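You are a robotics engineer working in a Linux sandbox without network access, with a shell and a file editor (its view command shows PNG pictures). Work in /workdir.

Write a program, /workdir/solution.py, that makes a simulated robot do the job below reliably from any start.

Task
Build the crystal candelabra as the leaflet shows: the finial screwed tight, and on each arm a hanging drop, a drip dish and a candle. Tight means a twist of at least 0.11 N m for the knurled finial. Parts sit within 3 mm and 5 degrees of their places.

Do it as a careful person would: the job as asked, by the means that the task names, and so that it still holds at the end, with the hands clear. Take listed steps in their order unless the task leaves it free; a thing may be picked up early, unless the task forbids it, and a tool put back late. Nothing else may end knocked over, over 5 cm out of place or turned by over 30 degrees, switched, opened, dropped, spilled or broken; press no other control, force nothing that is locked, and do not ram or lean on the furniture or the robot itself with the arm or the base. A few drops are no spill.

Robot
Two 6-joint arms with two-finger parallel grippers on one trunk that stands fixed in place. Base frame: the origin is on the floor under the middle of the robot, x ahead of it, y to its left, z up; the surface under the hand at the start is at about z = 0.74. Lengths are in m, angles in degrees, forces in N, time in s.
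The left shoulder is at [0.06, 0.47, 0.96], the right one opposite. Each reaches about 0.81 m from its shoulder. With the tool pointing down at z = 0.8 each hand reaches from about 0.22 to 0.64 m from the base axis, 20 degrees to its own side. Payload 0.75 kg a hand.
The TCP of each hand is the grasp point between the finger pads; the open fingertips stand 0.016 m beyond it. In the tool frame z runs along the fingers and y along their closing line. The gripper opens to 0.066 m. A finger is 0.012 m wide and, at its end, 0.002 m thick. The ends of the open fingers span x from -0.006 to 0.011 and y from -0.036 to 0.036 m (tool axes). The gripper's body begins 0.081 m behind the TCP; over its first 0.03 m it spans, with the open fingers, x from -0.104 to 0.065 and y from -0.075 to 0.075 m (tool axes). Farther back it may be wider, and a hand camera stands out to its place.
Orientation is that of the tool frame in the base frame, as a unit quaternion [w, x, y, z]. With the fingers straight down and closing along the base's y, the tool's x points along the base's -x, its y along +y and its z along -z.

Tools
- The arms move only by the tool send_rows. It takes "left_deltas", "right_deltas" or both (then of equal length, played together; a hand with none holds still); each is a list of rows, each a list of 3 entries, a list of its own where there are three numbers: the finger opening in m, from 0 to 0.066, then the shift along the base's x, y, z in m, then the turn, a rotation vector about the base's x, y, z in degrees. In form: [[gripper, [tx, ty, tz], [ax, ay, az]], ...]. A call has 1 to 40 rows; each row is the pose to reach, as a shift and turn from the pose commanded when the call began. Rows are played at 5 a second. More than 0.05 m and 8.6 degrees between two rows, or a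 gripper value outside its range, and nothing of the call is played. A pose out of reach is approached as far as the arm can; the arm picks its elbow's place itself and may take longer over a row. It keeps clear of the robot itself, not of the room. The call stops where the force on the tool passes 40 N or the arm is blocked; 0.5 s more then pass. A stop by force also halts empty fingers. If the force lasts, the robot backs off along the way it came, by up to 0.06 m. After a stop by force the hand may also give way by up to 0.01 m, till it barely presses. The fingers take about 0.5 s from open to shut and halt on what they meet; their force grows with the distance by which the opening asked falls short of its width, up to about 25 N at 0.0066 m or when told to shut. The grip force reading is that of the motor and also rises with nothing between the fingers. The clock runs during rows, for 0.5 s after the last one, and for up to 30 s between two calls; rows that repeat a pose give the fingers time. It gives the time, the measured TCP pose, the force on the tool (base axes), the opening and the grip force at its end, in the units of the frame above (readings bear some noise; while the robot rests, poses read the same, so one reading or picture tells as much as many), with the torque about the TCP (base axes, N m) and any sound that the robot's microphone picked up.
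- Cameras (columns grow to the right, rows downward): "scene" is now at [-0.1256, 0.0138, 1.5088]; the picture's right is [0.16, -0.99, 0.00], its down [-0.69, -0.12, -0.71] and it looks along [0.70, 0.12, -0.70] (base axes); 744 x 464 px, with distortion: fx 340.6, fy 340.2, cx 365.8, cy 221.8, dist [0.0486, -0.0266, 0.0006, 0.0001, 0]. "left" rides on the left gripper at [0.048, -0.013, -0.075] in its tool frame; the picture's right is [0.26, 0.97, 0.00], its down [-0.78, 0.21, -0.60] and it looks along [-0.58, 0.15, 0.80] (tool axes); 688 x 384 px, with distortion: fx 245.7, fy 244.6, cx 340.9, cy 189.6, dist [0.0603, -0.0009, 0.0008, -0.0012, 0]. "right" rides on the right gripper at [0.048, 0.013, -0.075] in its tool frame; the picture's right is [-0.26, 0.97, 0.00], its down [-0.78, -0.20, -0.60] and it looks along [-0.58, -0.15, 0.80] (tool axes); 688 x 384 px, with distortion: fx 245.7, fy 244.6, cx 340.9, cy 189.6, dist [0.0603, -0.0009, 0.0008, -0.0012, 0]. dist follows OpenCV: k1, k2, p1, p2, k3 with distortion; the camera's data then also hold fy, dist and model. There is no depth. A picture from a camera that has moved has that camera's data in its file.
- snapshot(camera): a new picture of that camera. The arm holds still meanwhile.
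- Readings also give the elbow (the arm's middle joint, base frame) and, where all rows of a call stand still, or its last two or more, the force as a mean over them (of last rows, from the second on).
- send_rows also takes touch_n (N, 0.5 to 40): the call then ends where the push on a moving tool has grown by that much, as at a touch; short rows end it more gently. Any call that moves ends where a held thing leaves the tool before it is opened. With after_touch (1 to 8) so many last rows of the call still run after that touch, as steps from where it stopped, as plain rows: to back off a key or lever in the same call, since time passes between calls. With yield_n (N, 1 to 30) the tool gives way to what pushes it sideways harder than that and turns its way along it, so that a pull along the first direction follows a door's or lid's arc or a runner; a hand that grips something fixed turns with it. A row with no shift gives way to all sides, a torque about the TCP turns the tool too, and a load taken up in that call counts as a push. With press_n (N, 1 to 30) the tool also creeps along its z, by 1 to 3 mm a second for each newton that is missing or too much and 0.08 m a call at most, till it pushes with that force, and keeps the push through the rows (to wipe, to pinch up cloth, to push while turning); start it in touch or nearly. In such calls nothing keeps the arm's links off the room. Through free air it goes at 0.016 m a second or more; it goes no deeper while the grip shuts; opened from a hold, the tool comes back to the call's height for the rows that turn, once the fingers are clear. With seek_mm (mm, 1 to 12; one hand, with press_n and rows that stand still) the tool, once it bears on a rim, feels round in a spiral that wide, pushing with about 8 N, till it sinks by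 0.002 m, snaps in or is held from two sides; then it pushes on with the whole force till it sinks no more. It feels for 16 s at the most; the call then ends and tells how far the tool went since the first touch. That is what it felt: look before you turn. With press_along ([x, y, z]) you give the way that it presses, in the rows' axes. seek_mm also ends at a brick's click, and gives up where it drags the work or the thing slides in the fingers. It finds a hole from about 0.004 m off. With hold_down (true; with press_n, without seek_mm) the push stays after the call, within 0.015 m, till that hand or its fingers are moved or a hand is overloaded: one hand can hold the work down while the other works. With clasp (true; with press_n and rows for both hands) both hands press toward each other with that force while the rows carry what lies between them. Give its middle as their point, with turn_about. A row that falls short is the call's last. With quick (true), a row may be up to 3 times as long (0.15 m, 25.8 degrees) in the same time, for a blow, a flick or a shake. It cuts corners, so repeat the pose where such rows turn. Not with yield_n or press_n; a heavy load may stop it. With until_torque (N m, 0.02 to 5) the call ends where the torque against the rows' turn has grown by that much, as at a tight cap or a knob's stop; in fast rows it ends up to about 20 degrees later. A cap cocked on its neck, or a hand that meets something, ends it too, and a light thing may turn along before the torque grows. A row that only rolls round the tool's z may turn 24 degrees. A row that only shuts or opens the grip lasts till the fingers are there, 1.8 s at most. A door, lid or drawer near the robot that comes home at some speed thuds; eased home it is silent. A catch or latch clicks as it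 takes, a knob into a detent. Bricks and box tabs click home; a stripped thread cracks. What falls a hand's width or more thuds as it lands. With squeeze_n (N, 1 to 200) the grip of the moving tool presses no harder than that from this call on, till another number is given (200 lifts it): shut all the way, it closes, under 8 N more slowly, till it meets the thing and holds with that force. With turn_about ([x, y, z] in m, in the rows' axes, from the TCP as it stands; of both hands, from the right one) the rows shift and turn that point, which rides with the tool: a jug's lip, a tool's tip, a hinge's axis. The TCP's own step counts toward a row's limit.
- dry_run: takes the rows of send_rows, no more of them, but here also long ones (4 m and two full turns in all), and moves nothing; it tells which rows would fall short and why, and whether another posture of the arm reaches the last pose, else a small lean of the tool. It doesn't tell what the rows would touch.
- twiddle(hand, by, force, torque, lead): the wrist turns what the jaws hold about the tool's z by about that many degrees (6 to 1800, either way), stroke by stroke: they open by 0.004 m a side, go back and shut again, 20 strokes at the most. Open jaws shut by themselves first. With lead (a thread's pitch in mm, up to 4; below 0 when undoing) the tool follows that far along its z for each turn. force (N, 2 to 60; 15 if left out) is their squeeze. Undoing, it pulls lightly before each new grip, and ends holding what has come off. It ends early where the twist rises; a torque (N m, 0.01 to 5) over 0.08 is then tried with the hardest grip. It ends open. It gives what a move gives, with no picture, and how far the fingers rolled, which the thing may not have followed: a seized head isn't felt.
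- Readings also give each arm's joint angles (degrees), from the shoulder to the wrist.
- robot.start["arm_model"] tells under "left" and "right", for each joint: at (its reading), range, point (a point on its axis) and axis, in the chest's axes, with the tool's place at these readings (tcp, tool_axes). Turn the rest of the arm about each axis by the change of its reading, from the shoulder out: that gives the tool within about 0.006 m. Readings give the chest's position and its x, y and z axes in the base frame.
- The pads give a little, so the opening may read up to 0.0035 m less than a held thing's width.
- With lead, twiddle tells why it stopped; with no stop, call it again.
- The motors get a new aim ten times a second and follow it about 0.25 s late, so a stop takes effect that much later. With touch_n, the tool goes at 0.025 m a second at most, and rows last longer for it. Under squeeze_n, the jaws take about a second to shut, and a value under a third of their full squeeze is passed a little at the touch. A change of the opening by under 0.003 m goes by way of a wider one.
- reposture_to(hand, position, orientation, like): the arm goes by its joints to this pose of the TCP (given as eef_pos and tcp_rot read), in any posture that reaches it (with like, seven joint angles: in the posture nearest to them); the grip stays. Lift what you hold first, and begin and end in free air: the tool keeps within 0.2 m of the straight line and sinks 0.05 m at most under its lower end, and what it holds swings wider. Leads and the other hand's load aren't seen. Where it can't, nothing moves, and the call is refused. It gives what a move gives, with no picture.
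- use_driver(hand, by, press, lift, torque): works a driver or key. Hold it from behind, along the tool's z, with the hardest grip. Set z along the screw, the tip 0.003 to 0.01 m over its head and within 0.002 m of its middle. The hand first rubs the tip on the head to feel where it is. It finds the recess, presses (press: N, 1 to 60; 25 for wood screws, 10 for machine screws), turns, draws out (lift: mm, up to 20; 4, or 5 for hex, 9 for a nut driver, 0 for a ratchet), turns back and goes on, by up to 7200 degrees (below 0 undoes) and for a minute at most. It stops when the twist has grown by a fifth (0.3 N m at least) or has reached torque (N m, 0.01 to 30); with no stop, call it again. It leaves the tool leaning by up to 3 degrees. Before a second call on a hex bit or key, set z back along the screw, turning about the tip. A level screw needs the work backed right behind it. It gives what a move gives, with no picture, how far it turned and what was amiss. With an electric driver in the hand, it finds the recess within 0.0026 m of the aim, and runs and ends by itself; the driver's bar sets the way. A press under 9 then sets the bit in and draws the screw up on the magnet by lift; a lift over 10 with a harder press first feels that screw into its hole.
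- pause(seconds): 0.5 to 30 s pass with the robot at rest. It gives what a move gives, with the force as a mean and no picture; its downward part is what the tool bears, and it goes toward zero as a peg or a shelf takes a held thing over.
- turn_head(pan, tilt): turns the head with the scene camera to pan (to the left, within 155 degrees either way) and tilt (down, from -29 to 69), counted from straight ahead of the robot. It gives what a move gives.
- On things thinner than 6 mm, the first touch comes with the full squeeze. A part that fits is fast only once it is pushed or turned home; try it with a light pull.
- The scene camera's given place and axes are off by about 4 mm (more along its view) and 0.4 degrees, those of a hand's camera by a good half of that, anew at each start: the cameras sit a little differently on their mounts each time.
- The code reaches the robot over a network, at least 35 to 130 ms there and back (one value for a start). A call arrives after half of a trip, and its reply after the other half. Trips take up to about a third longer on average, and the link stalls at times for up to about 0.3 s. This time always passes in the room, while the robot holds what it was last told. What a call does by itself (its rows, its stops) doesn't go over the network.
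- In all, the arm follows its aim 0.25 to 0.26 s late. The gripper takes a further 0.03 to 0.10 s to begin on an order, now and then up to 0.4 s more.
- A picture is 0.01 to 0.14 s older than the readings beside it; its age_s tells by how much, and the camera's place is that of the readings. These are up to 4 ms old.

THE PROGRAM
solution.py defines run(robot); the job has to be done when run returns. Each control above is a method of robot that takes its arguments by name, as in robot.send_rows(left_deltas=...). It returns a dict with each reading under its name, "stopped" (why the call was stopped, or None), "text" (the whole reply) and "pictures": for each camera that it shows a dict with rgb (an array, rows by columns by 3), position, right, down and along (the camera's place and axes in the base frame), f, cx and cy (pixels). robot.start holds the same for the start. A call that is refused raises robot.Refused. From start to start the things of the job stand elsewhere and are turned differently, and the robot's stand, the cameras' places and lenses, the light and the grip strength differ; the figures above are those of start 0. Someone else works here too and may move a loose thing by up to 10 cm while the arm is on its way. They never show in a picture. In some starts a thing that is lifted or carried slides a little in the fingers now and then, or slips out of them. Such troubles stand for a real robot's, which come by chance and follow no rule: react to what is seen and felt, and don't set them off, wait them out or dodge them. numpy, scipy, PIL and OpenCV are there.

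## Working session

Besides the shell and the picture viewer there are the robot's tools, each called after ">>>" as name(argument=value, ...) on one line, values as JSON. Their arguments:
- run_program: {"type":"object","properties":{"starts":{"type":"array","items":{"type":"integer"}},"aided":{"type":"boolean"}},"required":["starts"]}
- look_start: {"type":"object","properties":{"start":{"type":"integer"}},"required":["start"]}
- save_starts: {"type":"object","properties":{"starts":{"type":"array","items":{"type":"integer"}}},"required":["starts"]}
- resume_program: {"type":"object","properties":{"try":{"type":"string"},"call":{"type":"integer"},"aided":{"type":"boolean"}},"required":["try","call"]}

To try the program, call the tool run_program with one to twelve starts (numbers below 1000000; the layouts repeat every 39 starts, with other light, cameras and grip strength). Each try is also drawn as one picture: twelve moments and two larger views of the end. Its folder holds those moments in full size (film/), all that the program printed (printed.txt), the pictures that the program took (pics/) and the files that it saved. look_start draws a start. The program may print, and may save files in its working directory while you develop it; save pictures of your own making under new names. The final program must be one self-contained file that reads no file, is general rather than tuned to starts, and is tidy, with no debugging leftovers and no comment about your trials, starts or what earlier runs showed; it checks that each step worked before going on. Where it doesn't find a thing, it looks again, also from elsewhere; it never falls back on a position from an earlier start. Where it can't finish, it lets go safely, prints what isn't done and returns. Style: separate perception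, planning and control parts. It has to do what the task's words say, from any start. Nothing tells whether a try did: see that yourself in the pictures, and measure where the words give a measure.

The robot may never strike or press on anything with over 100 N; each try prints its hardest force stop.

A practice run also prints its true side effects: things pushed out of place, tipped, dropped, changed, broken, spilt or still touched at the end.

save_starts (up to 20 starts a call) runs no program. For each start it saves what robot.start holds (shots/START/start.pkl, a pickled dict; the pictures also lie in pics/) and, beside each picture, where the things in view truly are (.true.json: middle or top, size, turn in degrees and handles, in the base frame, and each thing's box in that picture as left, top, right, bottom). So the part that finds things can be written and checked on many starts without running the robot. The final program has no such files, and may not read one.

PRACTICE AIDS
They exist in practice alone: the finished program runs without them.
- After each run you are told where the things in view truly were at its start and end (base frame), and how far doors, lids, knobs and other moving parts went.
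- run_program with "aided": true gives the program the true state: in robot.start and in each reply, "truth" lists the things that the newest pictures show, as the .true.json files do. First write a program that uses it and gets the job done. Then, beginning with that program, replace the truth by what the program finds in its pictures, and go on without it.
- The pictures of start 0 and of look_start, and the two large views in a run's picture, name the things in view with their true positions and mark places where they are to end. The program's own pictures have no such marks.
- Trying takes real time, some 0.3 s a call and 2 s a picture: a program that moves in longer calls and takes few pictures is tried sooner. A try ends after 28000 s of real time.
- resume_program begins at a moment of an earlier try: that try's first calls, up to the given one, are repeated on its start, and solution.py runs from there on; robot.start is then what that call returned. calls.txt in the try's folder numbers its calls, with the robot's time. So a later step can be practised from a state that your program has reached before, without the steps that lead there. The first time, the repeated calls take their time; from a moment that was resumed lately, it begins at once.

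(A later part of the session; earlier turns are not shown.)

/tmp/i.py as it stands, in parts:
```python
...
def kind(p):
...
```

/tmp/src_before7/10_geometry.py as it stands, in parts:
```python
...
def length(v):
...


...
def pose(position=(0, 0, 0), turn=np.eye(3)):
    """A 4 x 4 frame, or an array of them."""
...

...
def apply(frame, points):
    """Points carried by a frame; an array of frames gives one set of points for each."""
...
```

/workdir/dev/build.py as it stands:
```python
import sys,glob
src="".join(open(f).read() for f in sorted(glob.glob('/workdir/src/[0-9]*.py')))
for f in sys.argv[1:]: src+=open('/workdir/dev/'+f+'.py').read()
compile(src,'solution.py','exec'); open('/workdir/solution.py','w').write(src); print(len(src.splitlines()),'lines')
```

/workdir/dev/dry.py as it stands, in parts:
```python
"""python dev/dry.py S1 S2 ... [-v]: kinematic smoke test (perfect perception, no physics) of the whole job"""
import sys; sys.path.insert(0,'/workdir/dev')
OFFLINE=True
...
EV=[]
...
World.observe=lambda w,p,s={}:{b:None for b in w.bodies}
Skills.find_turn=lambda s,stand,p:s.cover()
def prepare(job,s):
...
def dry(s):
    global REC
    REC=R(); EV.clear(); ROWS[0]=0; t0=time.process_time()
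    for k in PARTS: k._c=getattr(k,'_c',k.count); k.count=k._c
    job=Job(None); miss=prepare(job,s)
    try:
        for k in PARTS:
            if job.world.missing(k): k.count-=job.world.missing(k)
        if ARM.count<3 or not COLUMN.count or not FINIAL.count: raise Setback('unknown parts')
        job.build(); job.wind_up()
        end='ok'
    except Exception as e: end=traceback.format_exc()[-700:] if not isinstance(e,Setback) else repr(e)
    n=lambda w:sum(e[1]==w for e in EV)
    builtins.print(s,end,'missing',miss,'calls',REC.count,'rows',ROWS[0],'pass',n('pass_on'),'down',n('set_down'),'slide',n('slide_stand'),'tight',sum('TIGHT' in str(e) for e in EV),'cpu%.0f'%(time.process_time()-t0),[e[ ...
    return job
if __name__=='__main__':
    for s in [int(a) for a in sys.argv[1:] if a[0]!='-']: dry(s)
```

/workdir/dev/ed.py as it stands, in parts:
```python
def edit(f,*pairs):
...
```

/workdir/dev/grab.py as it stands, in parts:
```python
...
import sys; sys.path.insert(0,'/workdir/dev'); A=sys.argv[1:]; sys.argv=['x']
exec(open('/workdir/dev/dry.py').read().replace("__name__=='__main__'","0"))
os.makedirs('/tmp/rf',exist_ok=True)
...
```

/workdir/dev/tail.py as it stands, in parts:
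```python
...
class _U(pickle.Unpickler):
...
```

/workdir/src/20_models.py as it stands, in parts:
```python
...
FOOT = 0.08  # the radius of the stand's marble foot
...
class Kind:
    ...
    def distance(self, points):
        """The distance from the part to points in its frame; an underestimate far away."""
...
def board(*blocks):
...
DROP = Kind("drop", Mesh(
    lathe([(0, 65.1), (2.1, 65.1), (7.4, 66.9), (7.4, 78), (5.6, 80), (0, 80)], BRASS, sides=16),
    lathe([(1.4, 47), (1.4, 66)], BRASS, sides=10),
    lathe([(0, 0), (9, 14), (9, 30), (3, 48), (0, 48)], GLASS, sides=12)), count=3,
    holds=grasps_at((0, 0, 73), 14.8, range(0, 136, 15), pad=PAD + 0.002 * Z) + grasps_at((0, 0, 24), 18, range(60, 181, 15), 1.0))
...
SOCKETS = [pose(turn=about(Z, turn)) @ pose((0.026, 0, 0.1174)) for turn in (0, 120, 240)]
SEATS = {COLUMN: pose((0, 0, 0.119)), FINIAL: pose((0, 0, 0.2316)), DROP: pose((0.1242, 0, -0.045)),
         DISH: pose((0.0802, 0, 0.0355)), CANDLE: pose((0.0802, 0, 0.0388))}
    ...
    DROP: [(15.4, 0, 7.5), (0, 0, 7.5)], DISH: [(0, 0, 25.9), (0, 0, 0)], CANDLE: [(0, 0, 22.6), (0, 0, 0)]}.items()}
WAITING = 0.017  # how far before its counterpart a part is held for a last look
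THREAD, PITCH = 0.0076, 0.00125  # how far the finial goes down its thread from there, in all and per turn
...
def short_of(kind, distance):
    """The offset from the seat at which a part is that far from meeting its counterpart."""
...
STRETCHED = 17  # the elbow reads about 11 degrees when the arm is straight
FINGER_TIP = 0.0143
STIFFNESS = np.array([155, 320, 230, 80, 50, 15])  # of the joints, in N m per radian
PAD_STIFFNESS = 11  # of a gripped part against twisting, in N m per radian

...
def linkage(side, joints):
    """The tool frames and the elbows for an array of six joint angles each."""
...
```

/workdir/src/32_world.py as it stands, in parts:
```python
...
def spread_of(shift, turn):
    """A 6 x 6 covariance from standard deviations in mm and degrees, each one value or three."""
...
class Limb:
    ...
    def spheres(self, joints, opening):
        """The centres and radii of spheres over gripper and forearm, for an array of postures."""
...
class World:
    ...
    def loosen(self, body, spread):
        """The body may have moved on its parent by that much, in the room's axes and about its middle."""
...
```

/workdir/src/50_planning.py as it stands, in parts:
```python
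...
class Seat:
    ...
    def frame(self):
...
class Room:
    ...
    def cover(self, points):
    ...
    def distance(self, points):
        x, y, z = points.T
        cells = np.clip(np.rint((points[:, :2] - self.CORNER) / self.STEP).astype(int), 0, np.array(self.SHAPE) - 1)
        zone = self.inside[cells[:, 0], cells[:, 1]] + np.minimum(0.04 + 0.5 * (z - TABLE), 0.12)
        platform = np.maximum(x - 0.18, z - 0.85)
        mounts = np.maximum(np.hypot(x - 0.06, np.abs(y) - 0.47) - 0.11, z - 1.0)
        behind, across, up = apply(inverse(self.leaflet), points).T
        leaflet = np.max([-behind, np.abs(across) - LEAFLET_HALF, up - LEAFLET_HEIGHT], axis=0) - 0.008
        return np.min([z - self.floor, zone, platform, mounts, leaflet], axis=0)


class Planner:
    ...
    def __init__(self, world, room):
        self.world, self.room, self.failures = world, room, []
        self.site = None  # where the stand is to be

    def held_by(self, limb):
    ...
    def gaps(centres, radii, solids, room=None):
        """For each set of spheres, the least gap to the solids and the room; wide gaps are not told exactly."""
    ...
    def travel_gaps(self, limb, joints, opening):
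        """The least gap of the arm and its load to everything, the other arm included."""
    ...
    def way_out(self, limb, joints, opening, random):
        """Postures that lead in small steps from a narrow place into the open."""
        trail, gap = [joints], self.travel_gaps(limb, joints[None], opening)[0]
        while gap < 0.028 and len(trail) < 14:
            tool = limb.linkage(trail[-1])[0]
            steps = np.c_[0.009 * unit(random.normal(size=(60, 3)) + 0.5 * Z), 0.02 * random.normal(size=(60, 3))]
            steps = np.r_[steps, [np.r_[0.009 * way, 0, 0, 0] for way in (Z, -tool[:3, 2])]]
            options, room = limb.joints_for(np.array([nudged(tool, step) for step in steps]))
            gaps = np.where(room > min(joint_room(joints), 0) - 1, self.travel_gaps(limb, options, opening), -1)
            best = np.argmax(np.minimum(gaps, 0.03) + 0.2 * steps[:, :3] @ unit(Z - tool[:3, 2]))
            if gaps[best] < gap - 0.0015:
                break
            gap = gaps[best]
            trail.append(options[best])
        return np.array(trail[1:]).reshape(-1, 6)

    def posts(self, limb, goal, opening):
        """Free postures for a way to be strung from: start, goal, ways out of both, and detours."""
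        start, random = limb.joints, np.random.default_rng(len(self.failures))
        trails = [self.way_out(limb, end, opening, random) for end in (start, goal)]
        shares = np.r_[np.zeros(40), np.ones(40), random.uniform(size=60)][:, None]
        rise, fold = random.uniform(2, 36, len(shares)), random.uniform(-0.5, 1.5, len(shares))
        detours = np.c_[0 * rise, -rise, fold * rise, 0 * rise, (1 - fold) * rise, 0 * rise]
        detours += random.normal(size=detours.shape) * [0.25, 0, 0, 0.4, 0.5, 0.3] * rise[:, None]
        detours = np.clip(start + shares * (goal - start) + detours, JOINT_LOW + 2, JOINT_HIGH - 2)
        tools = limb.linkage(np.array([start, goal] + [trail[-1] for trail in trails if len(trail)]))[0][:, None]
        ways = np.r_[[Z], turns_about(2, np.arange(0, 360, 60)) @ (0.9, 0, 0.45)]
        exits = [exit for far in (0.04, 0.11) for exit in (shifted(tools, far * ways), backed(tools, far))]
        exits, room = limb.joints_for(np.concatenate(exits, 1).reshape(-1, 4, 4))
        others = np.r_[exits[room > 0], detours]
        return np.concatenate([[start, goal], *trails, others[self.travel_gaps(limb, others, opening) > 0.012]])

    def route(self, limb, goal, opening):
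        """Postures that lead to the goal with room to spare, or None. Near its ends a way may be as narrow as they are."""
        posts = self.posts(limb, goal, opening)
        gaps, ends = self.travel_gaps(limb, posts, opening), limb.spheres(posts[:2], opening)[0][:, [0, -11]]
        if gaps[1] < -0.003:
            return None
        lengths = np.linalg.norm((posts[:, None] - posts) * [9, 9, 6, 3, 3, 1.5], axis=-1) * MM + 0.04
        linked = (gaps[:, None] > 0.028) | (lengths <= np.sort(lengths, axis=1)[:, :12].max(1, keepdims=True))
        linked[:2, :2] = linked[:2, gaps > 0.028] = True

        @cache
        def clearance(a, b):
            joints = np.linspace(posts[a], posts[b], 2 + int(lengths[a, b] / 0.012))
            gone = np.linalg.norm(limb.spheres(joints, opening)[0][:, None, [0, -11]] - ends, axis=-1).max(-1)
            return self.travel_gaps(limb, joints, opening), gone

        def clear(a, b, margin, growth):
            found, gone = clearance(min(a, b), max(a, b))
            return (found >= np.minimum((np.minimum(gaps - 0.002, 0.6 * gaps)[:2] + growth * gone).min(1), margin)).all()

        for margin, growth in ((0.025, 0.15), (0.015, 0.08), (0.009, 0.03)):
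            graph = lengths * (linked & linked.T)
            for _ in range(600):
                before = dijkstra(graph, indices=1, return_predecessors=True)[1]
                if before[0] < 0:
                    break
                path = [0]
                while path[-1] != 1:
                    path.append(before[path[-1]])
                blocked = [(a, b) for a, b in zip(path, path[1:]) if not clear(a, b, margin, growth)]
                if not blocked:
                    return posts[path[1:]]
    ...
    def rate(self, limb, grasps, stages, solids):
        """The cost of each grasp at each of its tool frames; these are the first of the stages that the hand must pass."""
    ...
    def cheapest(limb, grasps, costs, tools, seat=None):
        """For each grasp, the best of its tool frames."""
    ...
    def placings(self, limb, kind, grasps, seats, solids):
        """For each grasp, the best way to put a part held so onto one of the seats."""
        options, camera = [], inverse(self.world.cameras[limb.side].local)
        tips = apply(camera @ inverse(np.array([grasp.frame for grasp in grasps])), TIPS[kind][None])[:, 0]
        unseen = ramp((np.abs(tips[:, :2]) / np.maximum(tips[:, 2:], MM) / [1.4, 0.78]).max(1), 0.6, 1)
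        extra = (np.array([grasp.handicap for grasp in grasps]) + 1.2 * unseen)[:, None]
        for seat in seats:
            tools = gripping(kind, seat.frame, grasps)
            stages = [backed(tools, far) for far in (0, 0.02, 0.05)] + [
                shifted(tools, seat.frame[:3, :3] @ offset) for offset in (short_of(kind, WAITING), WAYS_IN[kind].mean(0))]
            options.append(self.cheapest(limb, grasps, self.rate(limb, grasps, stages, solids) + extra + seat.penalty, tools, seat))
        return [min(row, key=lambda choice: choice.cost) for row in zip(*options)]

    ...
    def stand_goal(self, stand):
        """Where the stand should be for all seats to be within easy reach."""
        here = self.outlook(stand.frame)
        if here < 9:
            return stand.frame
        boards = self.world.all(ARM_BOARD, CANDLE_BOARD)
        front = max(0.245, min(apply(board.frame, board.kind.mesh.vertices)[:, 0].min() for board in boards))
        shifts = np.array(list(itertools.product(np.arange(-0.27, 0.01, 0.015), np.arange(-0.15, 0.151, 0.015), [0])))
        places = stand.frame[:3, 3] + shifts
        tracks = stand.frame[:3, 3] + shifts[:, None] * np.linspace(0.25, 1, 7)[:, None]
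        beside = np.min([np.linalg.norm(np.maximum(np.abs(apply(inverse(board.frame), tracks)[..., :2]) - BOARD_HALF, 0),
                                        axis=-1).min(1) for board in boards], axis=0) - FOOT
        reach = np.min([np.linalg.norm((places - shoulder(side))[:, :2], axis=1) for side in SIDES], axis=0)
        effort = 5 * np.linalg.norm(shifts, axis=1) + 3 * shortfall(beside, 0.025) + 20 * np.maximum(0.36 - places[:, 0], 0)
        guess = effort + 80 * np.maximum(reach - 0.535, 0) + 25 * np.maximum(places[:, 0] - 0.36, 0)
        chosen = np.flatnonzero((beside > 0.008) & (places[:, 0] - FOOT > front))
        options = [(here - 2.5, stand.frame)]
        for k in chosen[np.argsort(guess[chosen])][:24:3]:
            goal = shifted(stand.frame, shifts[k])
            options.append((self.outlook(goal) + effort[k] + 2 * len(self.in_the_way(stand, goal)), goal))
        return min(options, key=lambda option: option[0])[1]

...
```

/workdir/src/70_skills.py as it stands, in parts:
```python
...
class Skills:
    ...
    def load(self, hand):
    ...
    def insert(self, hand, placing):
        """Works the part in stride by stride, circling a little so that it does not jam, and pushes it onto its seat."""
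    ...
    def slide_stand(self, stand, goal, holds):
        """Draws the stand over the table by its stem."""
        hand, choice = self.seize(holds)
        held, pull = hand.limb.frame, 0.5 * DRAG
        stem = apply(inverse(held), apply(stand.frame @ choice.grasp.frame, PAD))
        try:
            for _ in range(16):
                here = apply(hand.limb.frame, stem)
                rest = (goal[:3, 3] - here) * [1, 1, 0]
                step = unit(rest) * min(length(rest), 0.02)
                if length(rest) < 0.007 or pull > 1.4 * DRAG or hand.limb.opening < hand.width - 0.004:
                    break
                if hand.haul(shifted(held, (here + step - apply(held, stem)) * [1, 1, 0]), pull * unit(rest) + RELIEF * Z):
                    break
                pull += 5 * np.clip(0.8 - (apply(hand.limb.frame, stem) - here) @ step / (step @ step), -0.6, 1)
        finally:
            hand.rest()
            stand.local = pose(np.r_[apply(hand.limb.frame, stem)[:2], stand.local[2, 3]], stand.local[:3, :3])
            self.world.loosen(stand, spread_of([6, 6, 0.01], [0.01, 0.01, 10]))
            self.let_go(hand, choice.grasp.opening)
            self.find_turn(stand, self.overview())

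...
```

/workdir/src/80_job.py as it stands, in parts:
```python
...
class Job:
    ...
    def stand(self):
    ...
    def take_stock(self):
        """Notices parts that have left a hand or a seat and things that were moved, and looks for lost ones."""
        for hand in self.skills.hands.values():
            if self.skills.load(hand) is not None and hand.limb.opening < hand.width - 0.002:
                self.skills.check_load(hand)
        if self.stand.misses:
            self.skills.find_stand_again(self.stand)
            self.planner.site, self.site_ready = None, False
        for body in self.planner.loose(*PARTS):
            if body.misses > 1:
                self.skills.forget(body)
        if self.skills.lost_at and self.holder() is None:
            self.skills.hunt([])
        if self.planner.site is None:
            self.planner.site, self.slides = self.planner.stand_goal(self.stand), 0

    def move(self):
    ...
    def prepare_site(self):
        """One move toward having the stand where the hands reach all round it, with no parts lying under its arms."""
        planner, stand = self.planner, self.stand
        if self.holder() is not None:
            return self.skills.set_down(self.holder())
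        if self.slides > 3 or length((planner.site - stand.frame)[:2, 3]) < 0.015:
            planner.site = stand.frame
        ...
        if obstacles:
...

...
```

```bash
cd /workdir; export OMP_NUM_THREADS=1 OPENBLAS_NUM_THREADS=1; cat > /tmp/r.py <<'E'
import sys; sys.path.insert(0,'/workdir/dev'); A=sys.argv[1:]; sys.argv=['x']
exec(open('/workdir/dev/dry.py').read().replace("__name__=='__main__'","0"))
P=builtins.print
for f in ['12_421','14_266','16_493']:
    p,limb,goal,opening=_U(open(f'/tmp/rf/{f}.pkl','rb')).load()
    posts=p.posts(limb,goal,opening); g=p.travel_gaps(limb,posts,opening); P(f,len(posts),(g>.028).sum())
    J=np.linspace(posts[0],posts[1],25)-np.outer(np.sin(np.linspace(0,np.pi,25))**.5,[0,25,0,0,0,0])
    P(np.rint(p.travel_gaps(limb,J,opening)*1e3).astype(int))
    for e in (0,1): P(' from',e,np.sort([int(1e3*p.travel_gaps(limb,np.linspace(posts[e],q,30),opening).min()) for q in posts[g>.028]])[::-1][:90:6])
    free=posts[g>.028]; c=limb.spheres(J,opening)[0]
    P(' own',np.rint((np.linalg.norm(c[..., -7:-3, :] - c[..., -11:-10, :], axis=-1).min(-1) - 0.066)*1e3))
E
python /tmp/r.py; python dev/dry.py 4 -v > /tmp/d12.txt; grep -B8 -A2 SETBACK /tmp/d12.txt | cut -c1-200 | head -30;  grep -c . /tmp/d12.txt; grep "set_down\|take" /tmp/d12.txt | tail -22 | cut -c1-60 | tr '\n' ';'
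```

```text
12_421 191 175
[ 24  93 127 136 145 158 171 185 189 196 196 196 196 194 193 191 188 184 180 174 167 159 148 133  12]
 from 0 [23 23 23 23 23 23 23 23 23 23 23 23 23 23 23]
 from 1 [11 11 11 11 11 11 11 11 11 11 11 11 11  4  0]
 own [73. 74. 75. 77. 78. 79. 81. 82. 83. 84. 85. 86. 87. 88. 88. 89. 90. 90. 91. 91. 91. 91. 91. 91. 91.]
14_266 144 120
[ 54 138 150 158 164 168 172 174 176 177 178 177 175 170  58  53  49  47  54  66  70  48  36  35  12]
 from 0 [ 53  53  53  53  53  53  53  53  53  53  30  17 -18 -23 -24]
 from 1 [ 11  11  11  10   9   5   1   0  -1  -3  -6  -8 -11 -12 -19]
 own [92. 92. 92. 91. 90. 89. 88. 87. 85. 84. 82. 81. 79. 77. 75. 73. 71. 69. 66. 64. 62. 60. 57. 55. 53.]
16_493 180 153
[ 24 108  92  67  56  42  33  30  29 155 158 160 159 157 155 151 147 142 136 129 120 109 101 113  12]
 from 0 [23 23 23 23 23 23 23 23 23 23 23 23 23 23 15]
 from 1 [ 11  11  11  11  11  11  11  11  11  11   9  -1 -10 -14 -21]
 own [68. 70. 72. 74. 76. 78. 80. 82. 84. 86. 87. 89. 90. 91. 92. 92. 92. 92. 92. 91. 90. 89. 88. 87. 85.]
[244]   seated? drop9 [-0.0, 0.0, -0.0] lean 0.0 misses 0 True
[244] > take ['drop13', 'drop17']  cpu23
[245] > close_in right drop13 <right c1.0 w15 h0.0 lean0 tool1 at[0.304, -0.262, 0.837]> cpu23
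[247]   slide err [-0.0, -0.0, 0.0] 0.0deg F None
[249]   slide err [0.0, 0.0, 0.0] 0.0deg F None
[250]   grip 0.0 -> 13.8 None
[251]   slide err [0.0, 0.0, 0.0] 0.0deg F None
[252] > put right <right c0.7 w15 h0.0 lean0 tool2 at[0.2, 0.028, 0.89]> cpu23
[252] SETBACK no arm finds a free way there
[252] > put right <right c0.7 w15 h0.0 lean0 tool2 at[0.2, 0.028, 0.89]> cpu23
[252] SETBACK no arm finds a free way there
[252] > put right <right c0.7 w15 h0.0 lean0 tool2 at[0.2, 0.028, 0.89]> cpu24
[252] SETBACK no arm finds a free way there
[252] > pass_on right <left c2.3 w15 h0.0 lean90 tool45 at[0.45, 0.081, 0.963]>  cpu24
[255] > close_in left drop13 <left c2.3 w15 h0.0 lean90 tool45 at[0.45, 0.081, 0.963]> cpu25
--
[279]   seated? drop13 [-0.0, 0.0, 0.0] lean 0.0 misses 0 True
[279] > take ['drop17']  cpu27
[281] > close_in right drop17 <right c1.1 w15 h0.0 lean0 tool1 at[0.304, -0.342, 0.837]> cpu27
[283]   slide err [-0.0, 0.0, 0.0] 0.0deg F None
[285]   slide err [0.0, 0.0, 0.0] 0.0deg F None
[286]   grip 0.0 -> 13.8 None
[287]   slide err [0.0, 0.0, 0.0] 0.0deg F None
[288] > put right <right c0.7 w15 h0.0 lean0 tool2 at[0.2, 0.028, 0.89]> cpu28
[288] SETBACK no arm finds a free way there
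[288] > put right <right c0.7 w15 h0.0 lean0 tool2 at[0.2, 0.028, 0.89]> cpu28
[288] SETBACK no arm finds a free way there
[288] > put right <right c0.7 w15 h0.0 lean0 tool2 at[0.2, 0.028, 0.89]> cpu28
[288] SETBACK no arm finds a free way there
[288] > put right <right c0.7 w15 h0.0 lean0 tool2 at[0.2, 0.028, 0.89]> cpu28
263
[20] > take ['colu20']  cpu7;[40] > take ['fini21']  cpu8;[135] > take ['arm8', 'arm12', 'arm16']  cpu11;[159] > take ['arm8', 'arm12']  cpu15;[183] > take ['arm8']  cpu18;[222] > take ['drop9', 'drop13', 'drop17']  cpu21;[244] > take ['drop13', 'drop17']  cpu23;[279] > take ['drop17']  cpu27;[314] > set_down right  cpu31;[314] > set_down right  cpu31;[314] > set_down right  cpu31;[314] > set_down right  cpu31;
```

```bash
cd /workdir; export OMP_NUM_THREADS=1 OPENBLAS_NUM_THREADS=1; cat /tmp/dall.txt | cut -c1-150 | tail -n +7; pkill -f dry.py; cat > /tmp/e3.py <<'E'
import sys; sys.path.insert(0,'/workdir/dev')
from ed import edit
edit('src/20_models.py',("WAITING = 0.017","WAITING = 0.012"),
('''FINGER_TIP = 0.0143
''','''FINGER_TIP = 0.0143
PLATFORM_EDGE, PLATFORM_TOP = 0.18, 0.845  # the plate that carries the arms
'''))
edit('src/50_planning.py',
("np.maximum(x - 0.18, z - 0.85)","np.maximum(x - PLATFORM_EDGE, z - PLATFORM_TOP)"),
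('''        """Free postures for a way to be strung from: start, goal, ways out of both, and detours."""
        start, random = limb.joints, np.random.default_rng(len(self.failures))
''','''        """Free postures for a way to be strung from: start, goal, the ends of ways out of both, those ways, and detours."""
        start, random = limb.joints, self.random
'''),
('''        tools = limb.linkage(np.array([start, goal] + [trail[-1] for trail in trails if len(trail)]))[0][:, None]
''','''        hubs = np.array([start, goal] + [trail[-1] for trail in trails])
        tools = limb.linkage(hubs)[0][:, None]
'''),
("np.concatenate([[start, goal], *trails, others[","np.concatenate([hubs, *[trail[1:-1] for trail in trails], others["),
("        return np.array(trail[1:]).reshape(-1, 6)\n","        return np.array(trail)\n"),
('''        linked = (gaps[:, None] > 0.028) | (lengths <= np.sort(lengths, axis=1)[:, :12].max(1, keepdims=True))
        linked[:2, :2] = linked[:2, gaps > 0.028] = True
''','''        linked = lengths <= np.sort(lengths, axis=1)[:, :10].max(1, keepdims=True)
        linked[:4, :4] = linked[:4, gaps > 0.028] = True
'''),
('''            graph = lengths * (linked & linked.T)
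            for _ in range(600):
''','''            graph = lengths * (linked | linked.T)
            while True:
'''),
('''        self.site = None  # where the stand is to be
''','''        self.site, self.random = None, np.random.default_rng(0)  # the site is where the stand is to be
'''),
('''            options.append(self.cheapest(limb, grasps, self.rate(limb, grasps, stages, solids) + extra + seat.penalty, tools, seat))
''','''            cramped = self.room.distance(apply(seat.frame @ pose(short_of(kind, WAITING)), kind.shell)).min() < 0.002
            costs = self.rate(limb, grasps, stages, solids) + extra + (np.inf if cramped else seat.penalty)
            options.append(self.cheapest(limb, grasps, costs, tools, seat))
'''),
('''        front = max(0.245, min(apply(board.frame, board.kind.mesh.vertices)[:, 0].min() for board in boards))
        shifts = np.array(list(itertools.product(np.arange(-0.27, 0.01, 0.015), np.arange(-0.15, 0.151, 0.015), [0])))
''','''        drops = apply(stand.frame @ np.array(SOCKETS) @ SEATS[DROP] @ pose(short_of(DROP, WAITING)), DROP.shell)
        front = max(FOOT + max(0.245, min(apply(board.frame, board.kind.mesh.vertices)[:, 0].min() for board in boards)),
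                    PLATFORM_EDGE + 0.008 + stand.frame[0, 3] - drops[..., 0].min())
        shifts = np.array(list(itertools.product(np.arange(-0.27, 0.061, 0.01), np.arange(-0.15, 0.151, 0.015), [0])))
'''),
("(places[:, 0] - FOOT > front)","(places[:, 0] > front)"),
("[:24:3]","[:40:4]"),
)
edit('src/70_skills.py',
('''            self.world.loosen(stand, spread_of([6, 6, 0.01], [0.01, 0.01, 10]))
''','''            self.world.loosen(stand, spread_of([6, 6, 0.01], [0.01, 0.01, 10]))
            stand.misses, self.planner.site = 1, None
'''))
edit('src/80_job.py',
('''            self.planner.site, self.slides = self.planner.stand_goal(self.stand), 0
''','''            self.planner.site = self.planner.stand_goal(self.stand)
'''),
("self.slides > 3 or length((planner.site - stand.frame)[:2, 3]) < 0.015","self.slides > 4 or length((planner.site - stand.frame)[:2, 3]) < 0.009"))
edit('dev/dry.py',("Skills.find_turn=lambda s,stand,p:s.cover()","Skills.find_turn=lambda s,stand,p:(s.cover(),setattr(stand,'misses',0))"),
("[e[1] for e in EV if e[0]=='SETBACK'][:6]","[e[1][:24] for e in EV if e[0]=='SETBACK'][:4]"))
edit('dev/rf.py',("rnd=np","p.random=rnd=np"))
E
python /tmp/e3.py; python dev/rf.py | cut -c1-30,100-; (nohup python dev/dry.py 0 4 26 23 25 9 35 27 29 20 17 18 19 21 22 2 6 8 10 11 > /tmp/dall1.txt 2>&1 &);  (nohup python dev/dry.py 30 31 32 33 34 36 37 38 12 14 16 13 15 24 28 1 3 5 7 > /tmp/dall2.txt 2>&1 &); sleep 420; cat /tmp/dall1.txt /tmp/dall2.txt
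```

```text
8 ok missing [] calls 495 rows 4363 pass 4 down 1 slide 1 tight 0 cpu107 []
10 ok missing [] calls 428 rows 3851 pass 2 down 0 slide 0 tight 0 cpu72 []
12_421.pkl right candle [23.6,, 26, 31], [12, 17, 24, 32]] 2 1.7s
14_266.pkl left drop [53.9, 1130.] [[54], [12, 18, 24, 29]] 4 3.6s
16_35.pkl left None [10.1, 84.10, 14, 18, 19, 18, 18, 16, 18, 22], [84]] 3 2.3s
16_493.pkl right candle [23.6,.  67.] [[24, 26, 31], [12, 17, 24, 30]] 3 4.2s
0 ok missing [] calls 477 rows 4305 pass 4 down 0 slide 1 tight 0 cpu56 []
4 ok missing [] calls 470 rows 4173 pass 4 down 0 slide 1 tight 0 cpu44 []
26 ok missing [] calls 463 rows 4148 pass 3 down 0 slide 1 tight 0 cpu49 []
23 ok missing [] calls 457 rows 4056 pass 3 down 0 slide 1 tight 0 cpu43 []
25 ok missing [] calls 467 rows 4121 pass 4 down 0 slide 1 tight 0 cpu41 []
9 ok missing [] calls 501 rows 4352 pass 5 down 1 slide 1 tight 1 cpu52 []
35 ok missing [] calls 476 rows 4224 pass 3 down 1 slide 1 tight 1 cpu56 []
27 ok missing [] calls 478 rows 4258 pass 4 down 0 slide 1 tight 0 cpu45 []
30 ok missing [] calls 461 rows 4014 pass 2 down 1 slide 1 tight 0 cpu63 []
31 ok missing [] calls 486 rows 4299 pass 6 down 0 slide 0 tight 1 cpu49 []
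32 ok missing [] calls 474 rows 4370 pass 5 down 0 slide 0 tight 2 cpu63 []
33 ok missing [] calls 464 rows 4197 pass 3 down 0 slide 1 tight 1 cpu44 []
34 ok missing [] calls 426 rows 3788 pass 2 down 0 slide 0 tight 0 cpu30 []
36 ok missing [] calls 461 rows 4151 pass 3 down 0 slide 1 tight 2 cpu46 []
37 ok missing [] calls 422 rows 3608 pass 2 down 0 slide 0 tight 1 cpu26 []
38 ok missing [] calls 445 rows 3901 pass 2 down 0 slide 1 tight 1 cpu41 []
12 ok missing [] calls 486 rows 4289 pass 5 down 1 slide 0 tight 1 cpu51 []
```

```bash
cd /workdir; pgrep -f dry.py; cat /tmp/dall1.txt /tmp/dall2.txt | tail -80; wc -l src/*; cat dev/x3.py
```

```text
8093
8095
0 ok missing [] calls 477 rows 4305 pass 4 down 0 slide 1 tight 0 cpu56 []
4 ok missing [] calls 470 rows 4173 pass 4 down 0 slide 1 tight 0 cpu44 []
26 ok missing [] calls 463 rows 4148 pass 3 down 0 slide 1 tight 0 cpu49 []
23 ok missing [] calls 457 rows 4056 pass 3 down 0 slide 1 tight 0 cpu43 []
25 ok missing [] calls 467 rows 4121 pass 4 down 0 slide 1 tight 0 cpu41 []
9 ok missing [] calls 501 rows 4352 pass 5 down 1 slide 1 tight 1 cpu52 []
35 ok missing [] calls 476 rows 4224 pass 3 down 1 slide 1 tight 1 cpu56 []
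27 ok missing [] calls 478 rows 4258 pass 4 down 0 slide 1 tight 0 cpu45 []
29 ok missing [] calls 489 rows 4234 pass 4 down 1 slide 1 tight 0 cpu49 []
30 ok missing [] calls 461 rows 4014 pass 2 down 1 slide 1 tight 0 cpu63 []
31 ok missing [] calls 486 rows 4299 pass 6 down 0 slide 0 tight 1 cpu49 []
32 ok missing [] calls 474 rows 4370 pass 5 down 0 slide 0 tight 2 cpu63 []
33 ok missing [] calls 464 rows 4197 pass 3 down 0 slide 1 tight 1 cpu44 []
34 ok missing [] calls 426 rows 3788 pass 2 down 0 slide 0 tight 0 cpu30 []
36 ok missing [] calls 461 rows 4151 pass 3 down 0 slide 1 tight 2 cpu46 []
37 ok missing [] calls 422 rows 3608 pass 2 down 0 slide 0 tight 1 cpu26 []
38 ok missing [] calls 445 rows 3901 pass 2 down 0 slide 1 tight 1 cpu41 []
12 ok missing [] calls 486 rows 4289 pass 5 down 1 slide 0 tight 1 cpu51 []
    18 src/00_head.py
   157 src/10_geometry.py
   360 src/20_models.py
   296 src/30_pictures.py
   287 src/32_world.py
   218 src/40_finding.py
   589 src/50_planning.py
   188 src/60_control.py
   486 src/70_skills.py
   186 src/80_job.py
  2785 total
```

```bash
cd /workdir; cat dev/tail.py; python dev/build.py tail x3; wc -l solution.py; ls runs | tail -15
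```

```text
# ---- development only ----
import pickle, time, traceback, sys, io, os, functools
_LOG = open("log.txt", "w") if "OFFLINE" not in globals() else sys.stdout
np.set_printoptions(precision=1, suppress=True, linewidth=200)
def LOG(*a):
    print(f"[{REC.count if REC else 0}]", *a, file=_LOG, flush=True)
REC = None
MAXCALLS, MAXWALL = 1050, 4200
class Rec:
    def __init__(s, r, count=0):
        s._r = r; s.start = r.start; s.Refused = r.Refused; s.count = count; s.file = open("calls.pkl", "wb"); s.last = r.start
        pickle.dump(("start", {"count": count}, r.start), s.file); s.truth = {}; s.first = count; s.t0 = time.time()
    def __getattr__(s, n):
        def f(**k):
            s.count += 1
            if s.count - s.first > MAXCALLS or time.time() - s.t0 > MAXWALL: raise TimeoutError('budget')
            try: out = getattr(s._r, n)(**k)
            except s.Refused as e:
                LOG("REFUSED", n, e); pickle.dump((n, k, str(e)), s.file); raise
            slim = dict(out); slim["pictures"] = {c: {a: b for a, b in d.items() if a != "rgb"} for c, d in (out.get("pictures") or {}).items()}
            pickle.dump((n, k, slim), s.file); s.file.flush()
            if n != "snapshot": s.last = out
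            if out.get("truth"): s.truth = out["truth"]
            if out.get("stopped"): LOG("stopped:", out["stopped"])
            for line in out.get("text", "").splitlines():
                if "sound" in line.lower() or "heard" in line.lower(): LOG("SOUND", line[:200])
            return out
        return f
class _P(pickle.Pickler):
    def persistent_id(s, o):
        if o is REC: return "REC"
        if isinstance(o, Picture): return "None"
        if isinstance(o, (Kind, type)):
            for n, v in globals().items():
                if v is o and (isinstance(o, Kind) or o.__module__ == __name__) and n[0].isupper(): return n
class _U(pickle.Unpickler):
    def persistent_load(s, n): return globals().get(n)
def mm(v): return (np.asarray(v) * 1e3).round(1).tolist()
def short(b): return f"{b.kind.name.replace('candle board', 'CB').replace('arm board', 'AB')[:4]}{b.slots.start // 6}"
def brief(a):
    if isinstance(a, Hand): return a.side
    if isinstance(a, Body): return short(a)
    if isinstance(a, Kind): return a.name
    if isinstance(a, Placing): return short(a.body)
    if isinstance(a, Seat): return short(a.part) if a.part else ""
    if isinstance(a, Choice): return f"<{a.limb.side} c{a.cost:.1f} w{a.grasp.width*1e3:.0f} h{a.grasp.handicap} lean{angle_between(a.grasp.frame[:3, 2], -Z):.0f} tool{angle_between(a.tool[:3, 2], -Z):.0f} at{a.tool[:3, 3].round(3).tolist()}{' TIGHT' * (a.grasp.spare < .018)}{' ABOVE' * (a.way is not Z)}>"
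    if isinstance(a, list) and a and isinstance(a[0], Choice): return brief(a[0])
    if isinstance(a, list) and a and isinstance(a[0], Body): return str([short(b) for b in a])
    return ""
def traced(cls, *names):
    for n in names:
        def w(self, *a, _f=getattr(cls, n), _n=n, **k):
            LOG(">", _n, *[brief(x) for x in a], f"cpu{time.process_time():.0f}"); return _f(self, *a, **k)
        setattr(cls, n, w)
def after(cls, n):
    def deco(g):
        f = getattr(cls, n)
        def w(self, *a, **k):
            out = f(self, *a, **k); g(self, out, *a); return out
        setattr(cls, n, w)
    return deco
traced(Skills, "take", "close_in", "put", "insert", "screw", "pass_on", "slide_stand", "set_down", "hunt", "leave", "find_stand_again", "inspect", "mend", "hang", "confirm")
_FITS = []
@after(World, "measure")
def _(w, out, view, body, *a):
    fit, sound = out
    if fit is not None and (sound or fit.points > 25):
        _FITS.append(f"{'' if sound else '!'}{short(body)}:{fit.support*100:.0f}" + (f"/c{fit.colour*100:.0f}/s{fit.surprise:.0f}/n{fit.points}" if not sound else f"({length(fit.step[:3])*1e3:.1f},{np.degrees(length(fit.step[3:])):.0f})" if length(fit.step[:3]) > 0.001 or isinstance(body.parent, Limb) else ""))
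@after(World, "observe")
def _(w, out, picture, *a):
    LOG("  look", picture.camera, *_FITS); _FITS.clear()
    if "HOOK" in globals(): HOOK(w, picture)
@after(Search, "accept")
def _(s, out, kind, fit):
    LOG("  found", short(s.world.bodies[-1]), apply(fit.frame, kind.mesh.middle).round(3).tolist(), f"tilt{angle_between(fit.frame[:3, 2], Z):.0f} s{fit.support:.2f} c{fit.colour:.2f} n{fit.points}")
@after(Hand, "slide")
def _(h, out, tool, *a):
    e = difference(h.limb.frame, tool); LOG("  slide err", mm(e[:3]), f"{np.degrees(length(e[3:])):.1f}deg F", REC.last.get(h.side + "_wrist_force"))
@after(Hand, "haul")
def _(h, out, tool, force):
    LOG("  haul", force, "lag", mm(difference(forward(h.side, h.command - h.friction.lead(h.limb.joints)), forward(h.side, h.limb.joints))[:3]), "at", mm(h.limb.frame[:3, 3]), "F", REC.last.get(h.side + "_wrist_force"), "open", mm(h.limb.opening))
@after(Hand, "grip")
def _(h, out, opening):
    LOG("  grip", mm(opening), "->", mm(h.limb.opening), REC.last.get(h.side + "_grasp_force"))
@after(Planner, "stand_goal")
def _(p, out, stand):
    LOG("stand at", mm(stand.frame[:2, 3]), "goal", None if out is None else mm(out[:2, 3]))
def _seat(seat):
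    if seat.part: LOG("  seated?", short(seat.part), mm(seat.misfit[0]), f"lean {seat.misfit[1]:.1f} misses", seat.part.misses, seat.filled)
@after(Skills, "leave")
def _(s, out, hand, p): _seat(p.seat)
@after(Skills, "confirm")
def _(s, out, seat): _seat(seat)
@after(Job, "check_all")
def _(job, out): [_seat(seat) for kind in PARTS for seat in job.seats(kind)]
@after(Skills, "lift_off")
def _(s, out, *a): LOG("  came along", out)
_init = Setback.__init__
JOB = None
_job_init = Job.__init__
def _j(job, *a):
    global JOB
    _job_init(job, *a); JOB = job
Job.__init__ = _j
def _i(s, *a):
    LOG("SETBACK", *a); _init(s, *a)
    if "OFFLINE" not in globals() and JOB is not None:
        os.makedirs("ck", exist_ok=True); _P(open(f"ck/s{REC.count}.pkl", "wb")).dump(JOB)
Setback.__init__ = _i
def print(*a, _p=print, **k):
    if "file" in k: _p(*a, **k)
_stock = Job.take_stock
def _t(job):
    if "OFFLINE" not in globals():
        os.makedirs("ck", exist_ok=True); _P(open(f"ck/{REC.count}.pkl", "wb")).dump(job); LOG("checkpoint")
    _stock(job)
Job.take_stock = _t
RESUME, UNTIL = None, None
def steps(job):
    if UNTIL: job.undone = lambda f=job.undone: {k: n for k, n in f().items() if PARTS.index(k) < PARTS.index(UNTIL)}; job.checked = True
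    job.build()
def run(robot):
    global REC, JOB
    REC = Rec(robot, RESUME[1] if RESUME else 0)
    job = None
    try:
        if RESUME: job = JOB = _U(open(f"/workdir/runs/{RESUME[0]}/ck/{RESUME[1]}.pkl", "rb")).load()
        else:
            job = Job(REC); job.skills.hunt([job.skills.wake()])
        steps(job)
        end = "ok"
    except Exception as e:
        LOG(traceback.format_exc()); end = repr(e)[:100]
    try: job.wind_up(); REC.snapshot(camera="scene")
    except Exception as e: LOG(traceback.format_exc())
    LOG("END", end, f"cpu{time.process_time():.0f}"); sys.stdout.write(end + "\n")
def truth_of(name): return [(t["centre"], t["yaw"], t["tilt"]) for t in REC.truth if name in t["name"]]
@after(Hand, "roll")
def _(h, out, degrees, *a):
    LOG("  roll", round(degrees), "q7", round(h.limb.joints[5], 1), "T", REC.last.get(h.side + "_torque"), "F", REC.last.get(h.side + "_wrist_force"), "open", mm(h.limb.opening), truth_of("finial"))
@after(Hand, "press")
def _(h, out, tools, *a):
    e = difference(h.limb.frame, tools[-1]); LOG("  press err", mm(e[:3]), f"{np.degrees(length(e[3:])):.1f}deg F", REC.last.get(h.side + "_wrist_force"))
@after(Skills, "watch")
def _(s, out, hand, p, *a):
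    e = inverse(p.seat.frame) @ p.body.frame
    LOG("  WATCH", short(p.body), "" if out else "UNSEEN", "offset", mm(p.offset), "depth", mm(p.depth), "tilt", np.degrees(rotation_vector(aligning(Z, e[:3, 2]) if p.body.kind.round else e[:3, :3])).round(1).tolist())
2934 lines
2934 solution.py
020_start19
020_start2
020_start25
020_start26
020_start30
021_start11
021_start13
021_start19
021_start2
021_start25
021_start26
021_start3
021_start33
021_start4
021_start9
```

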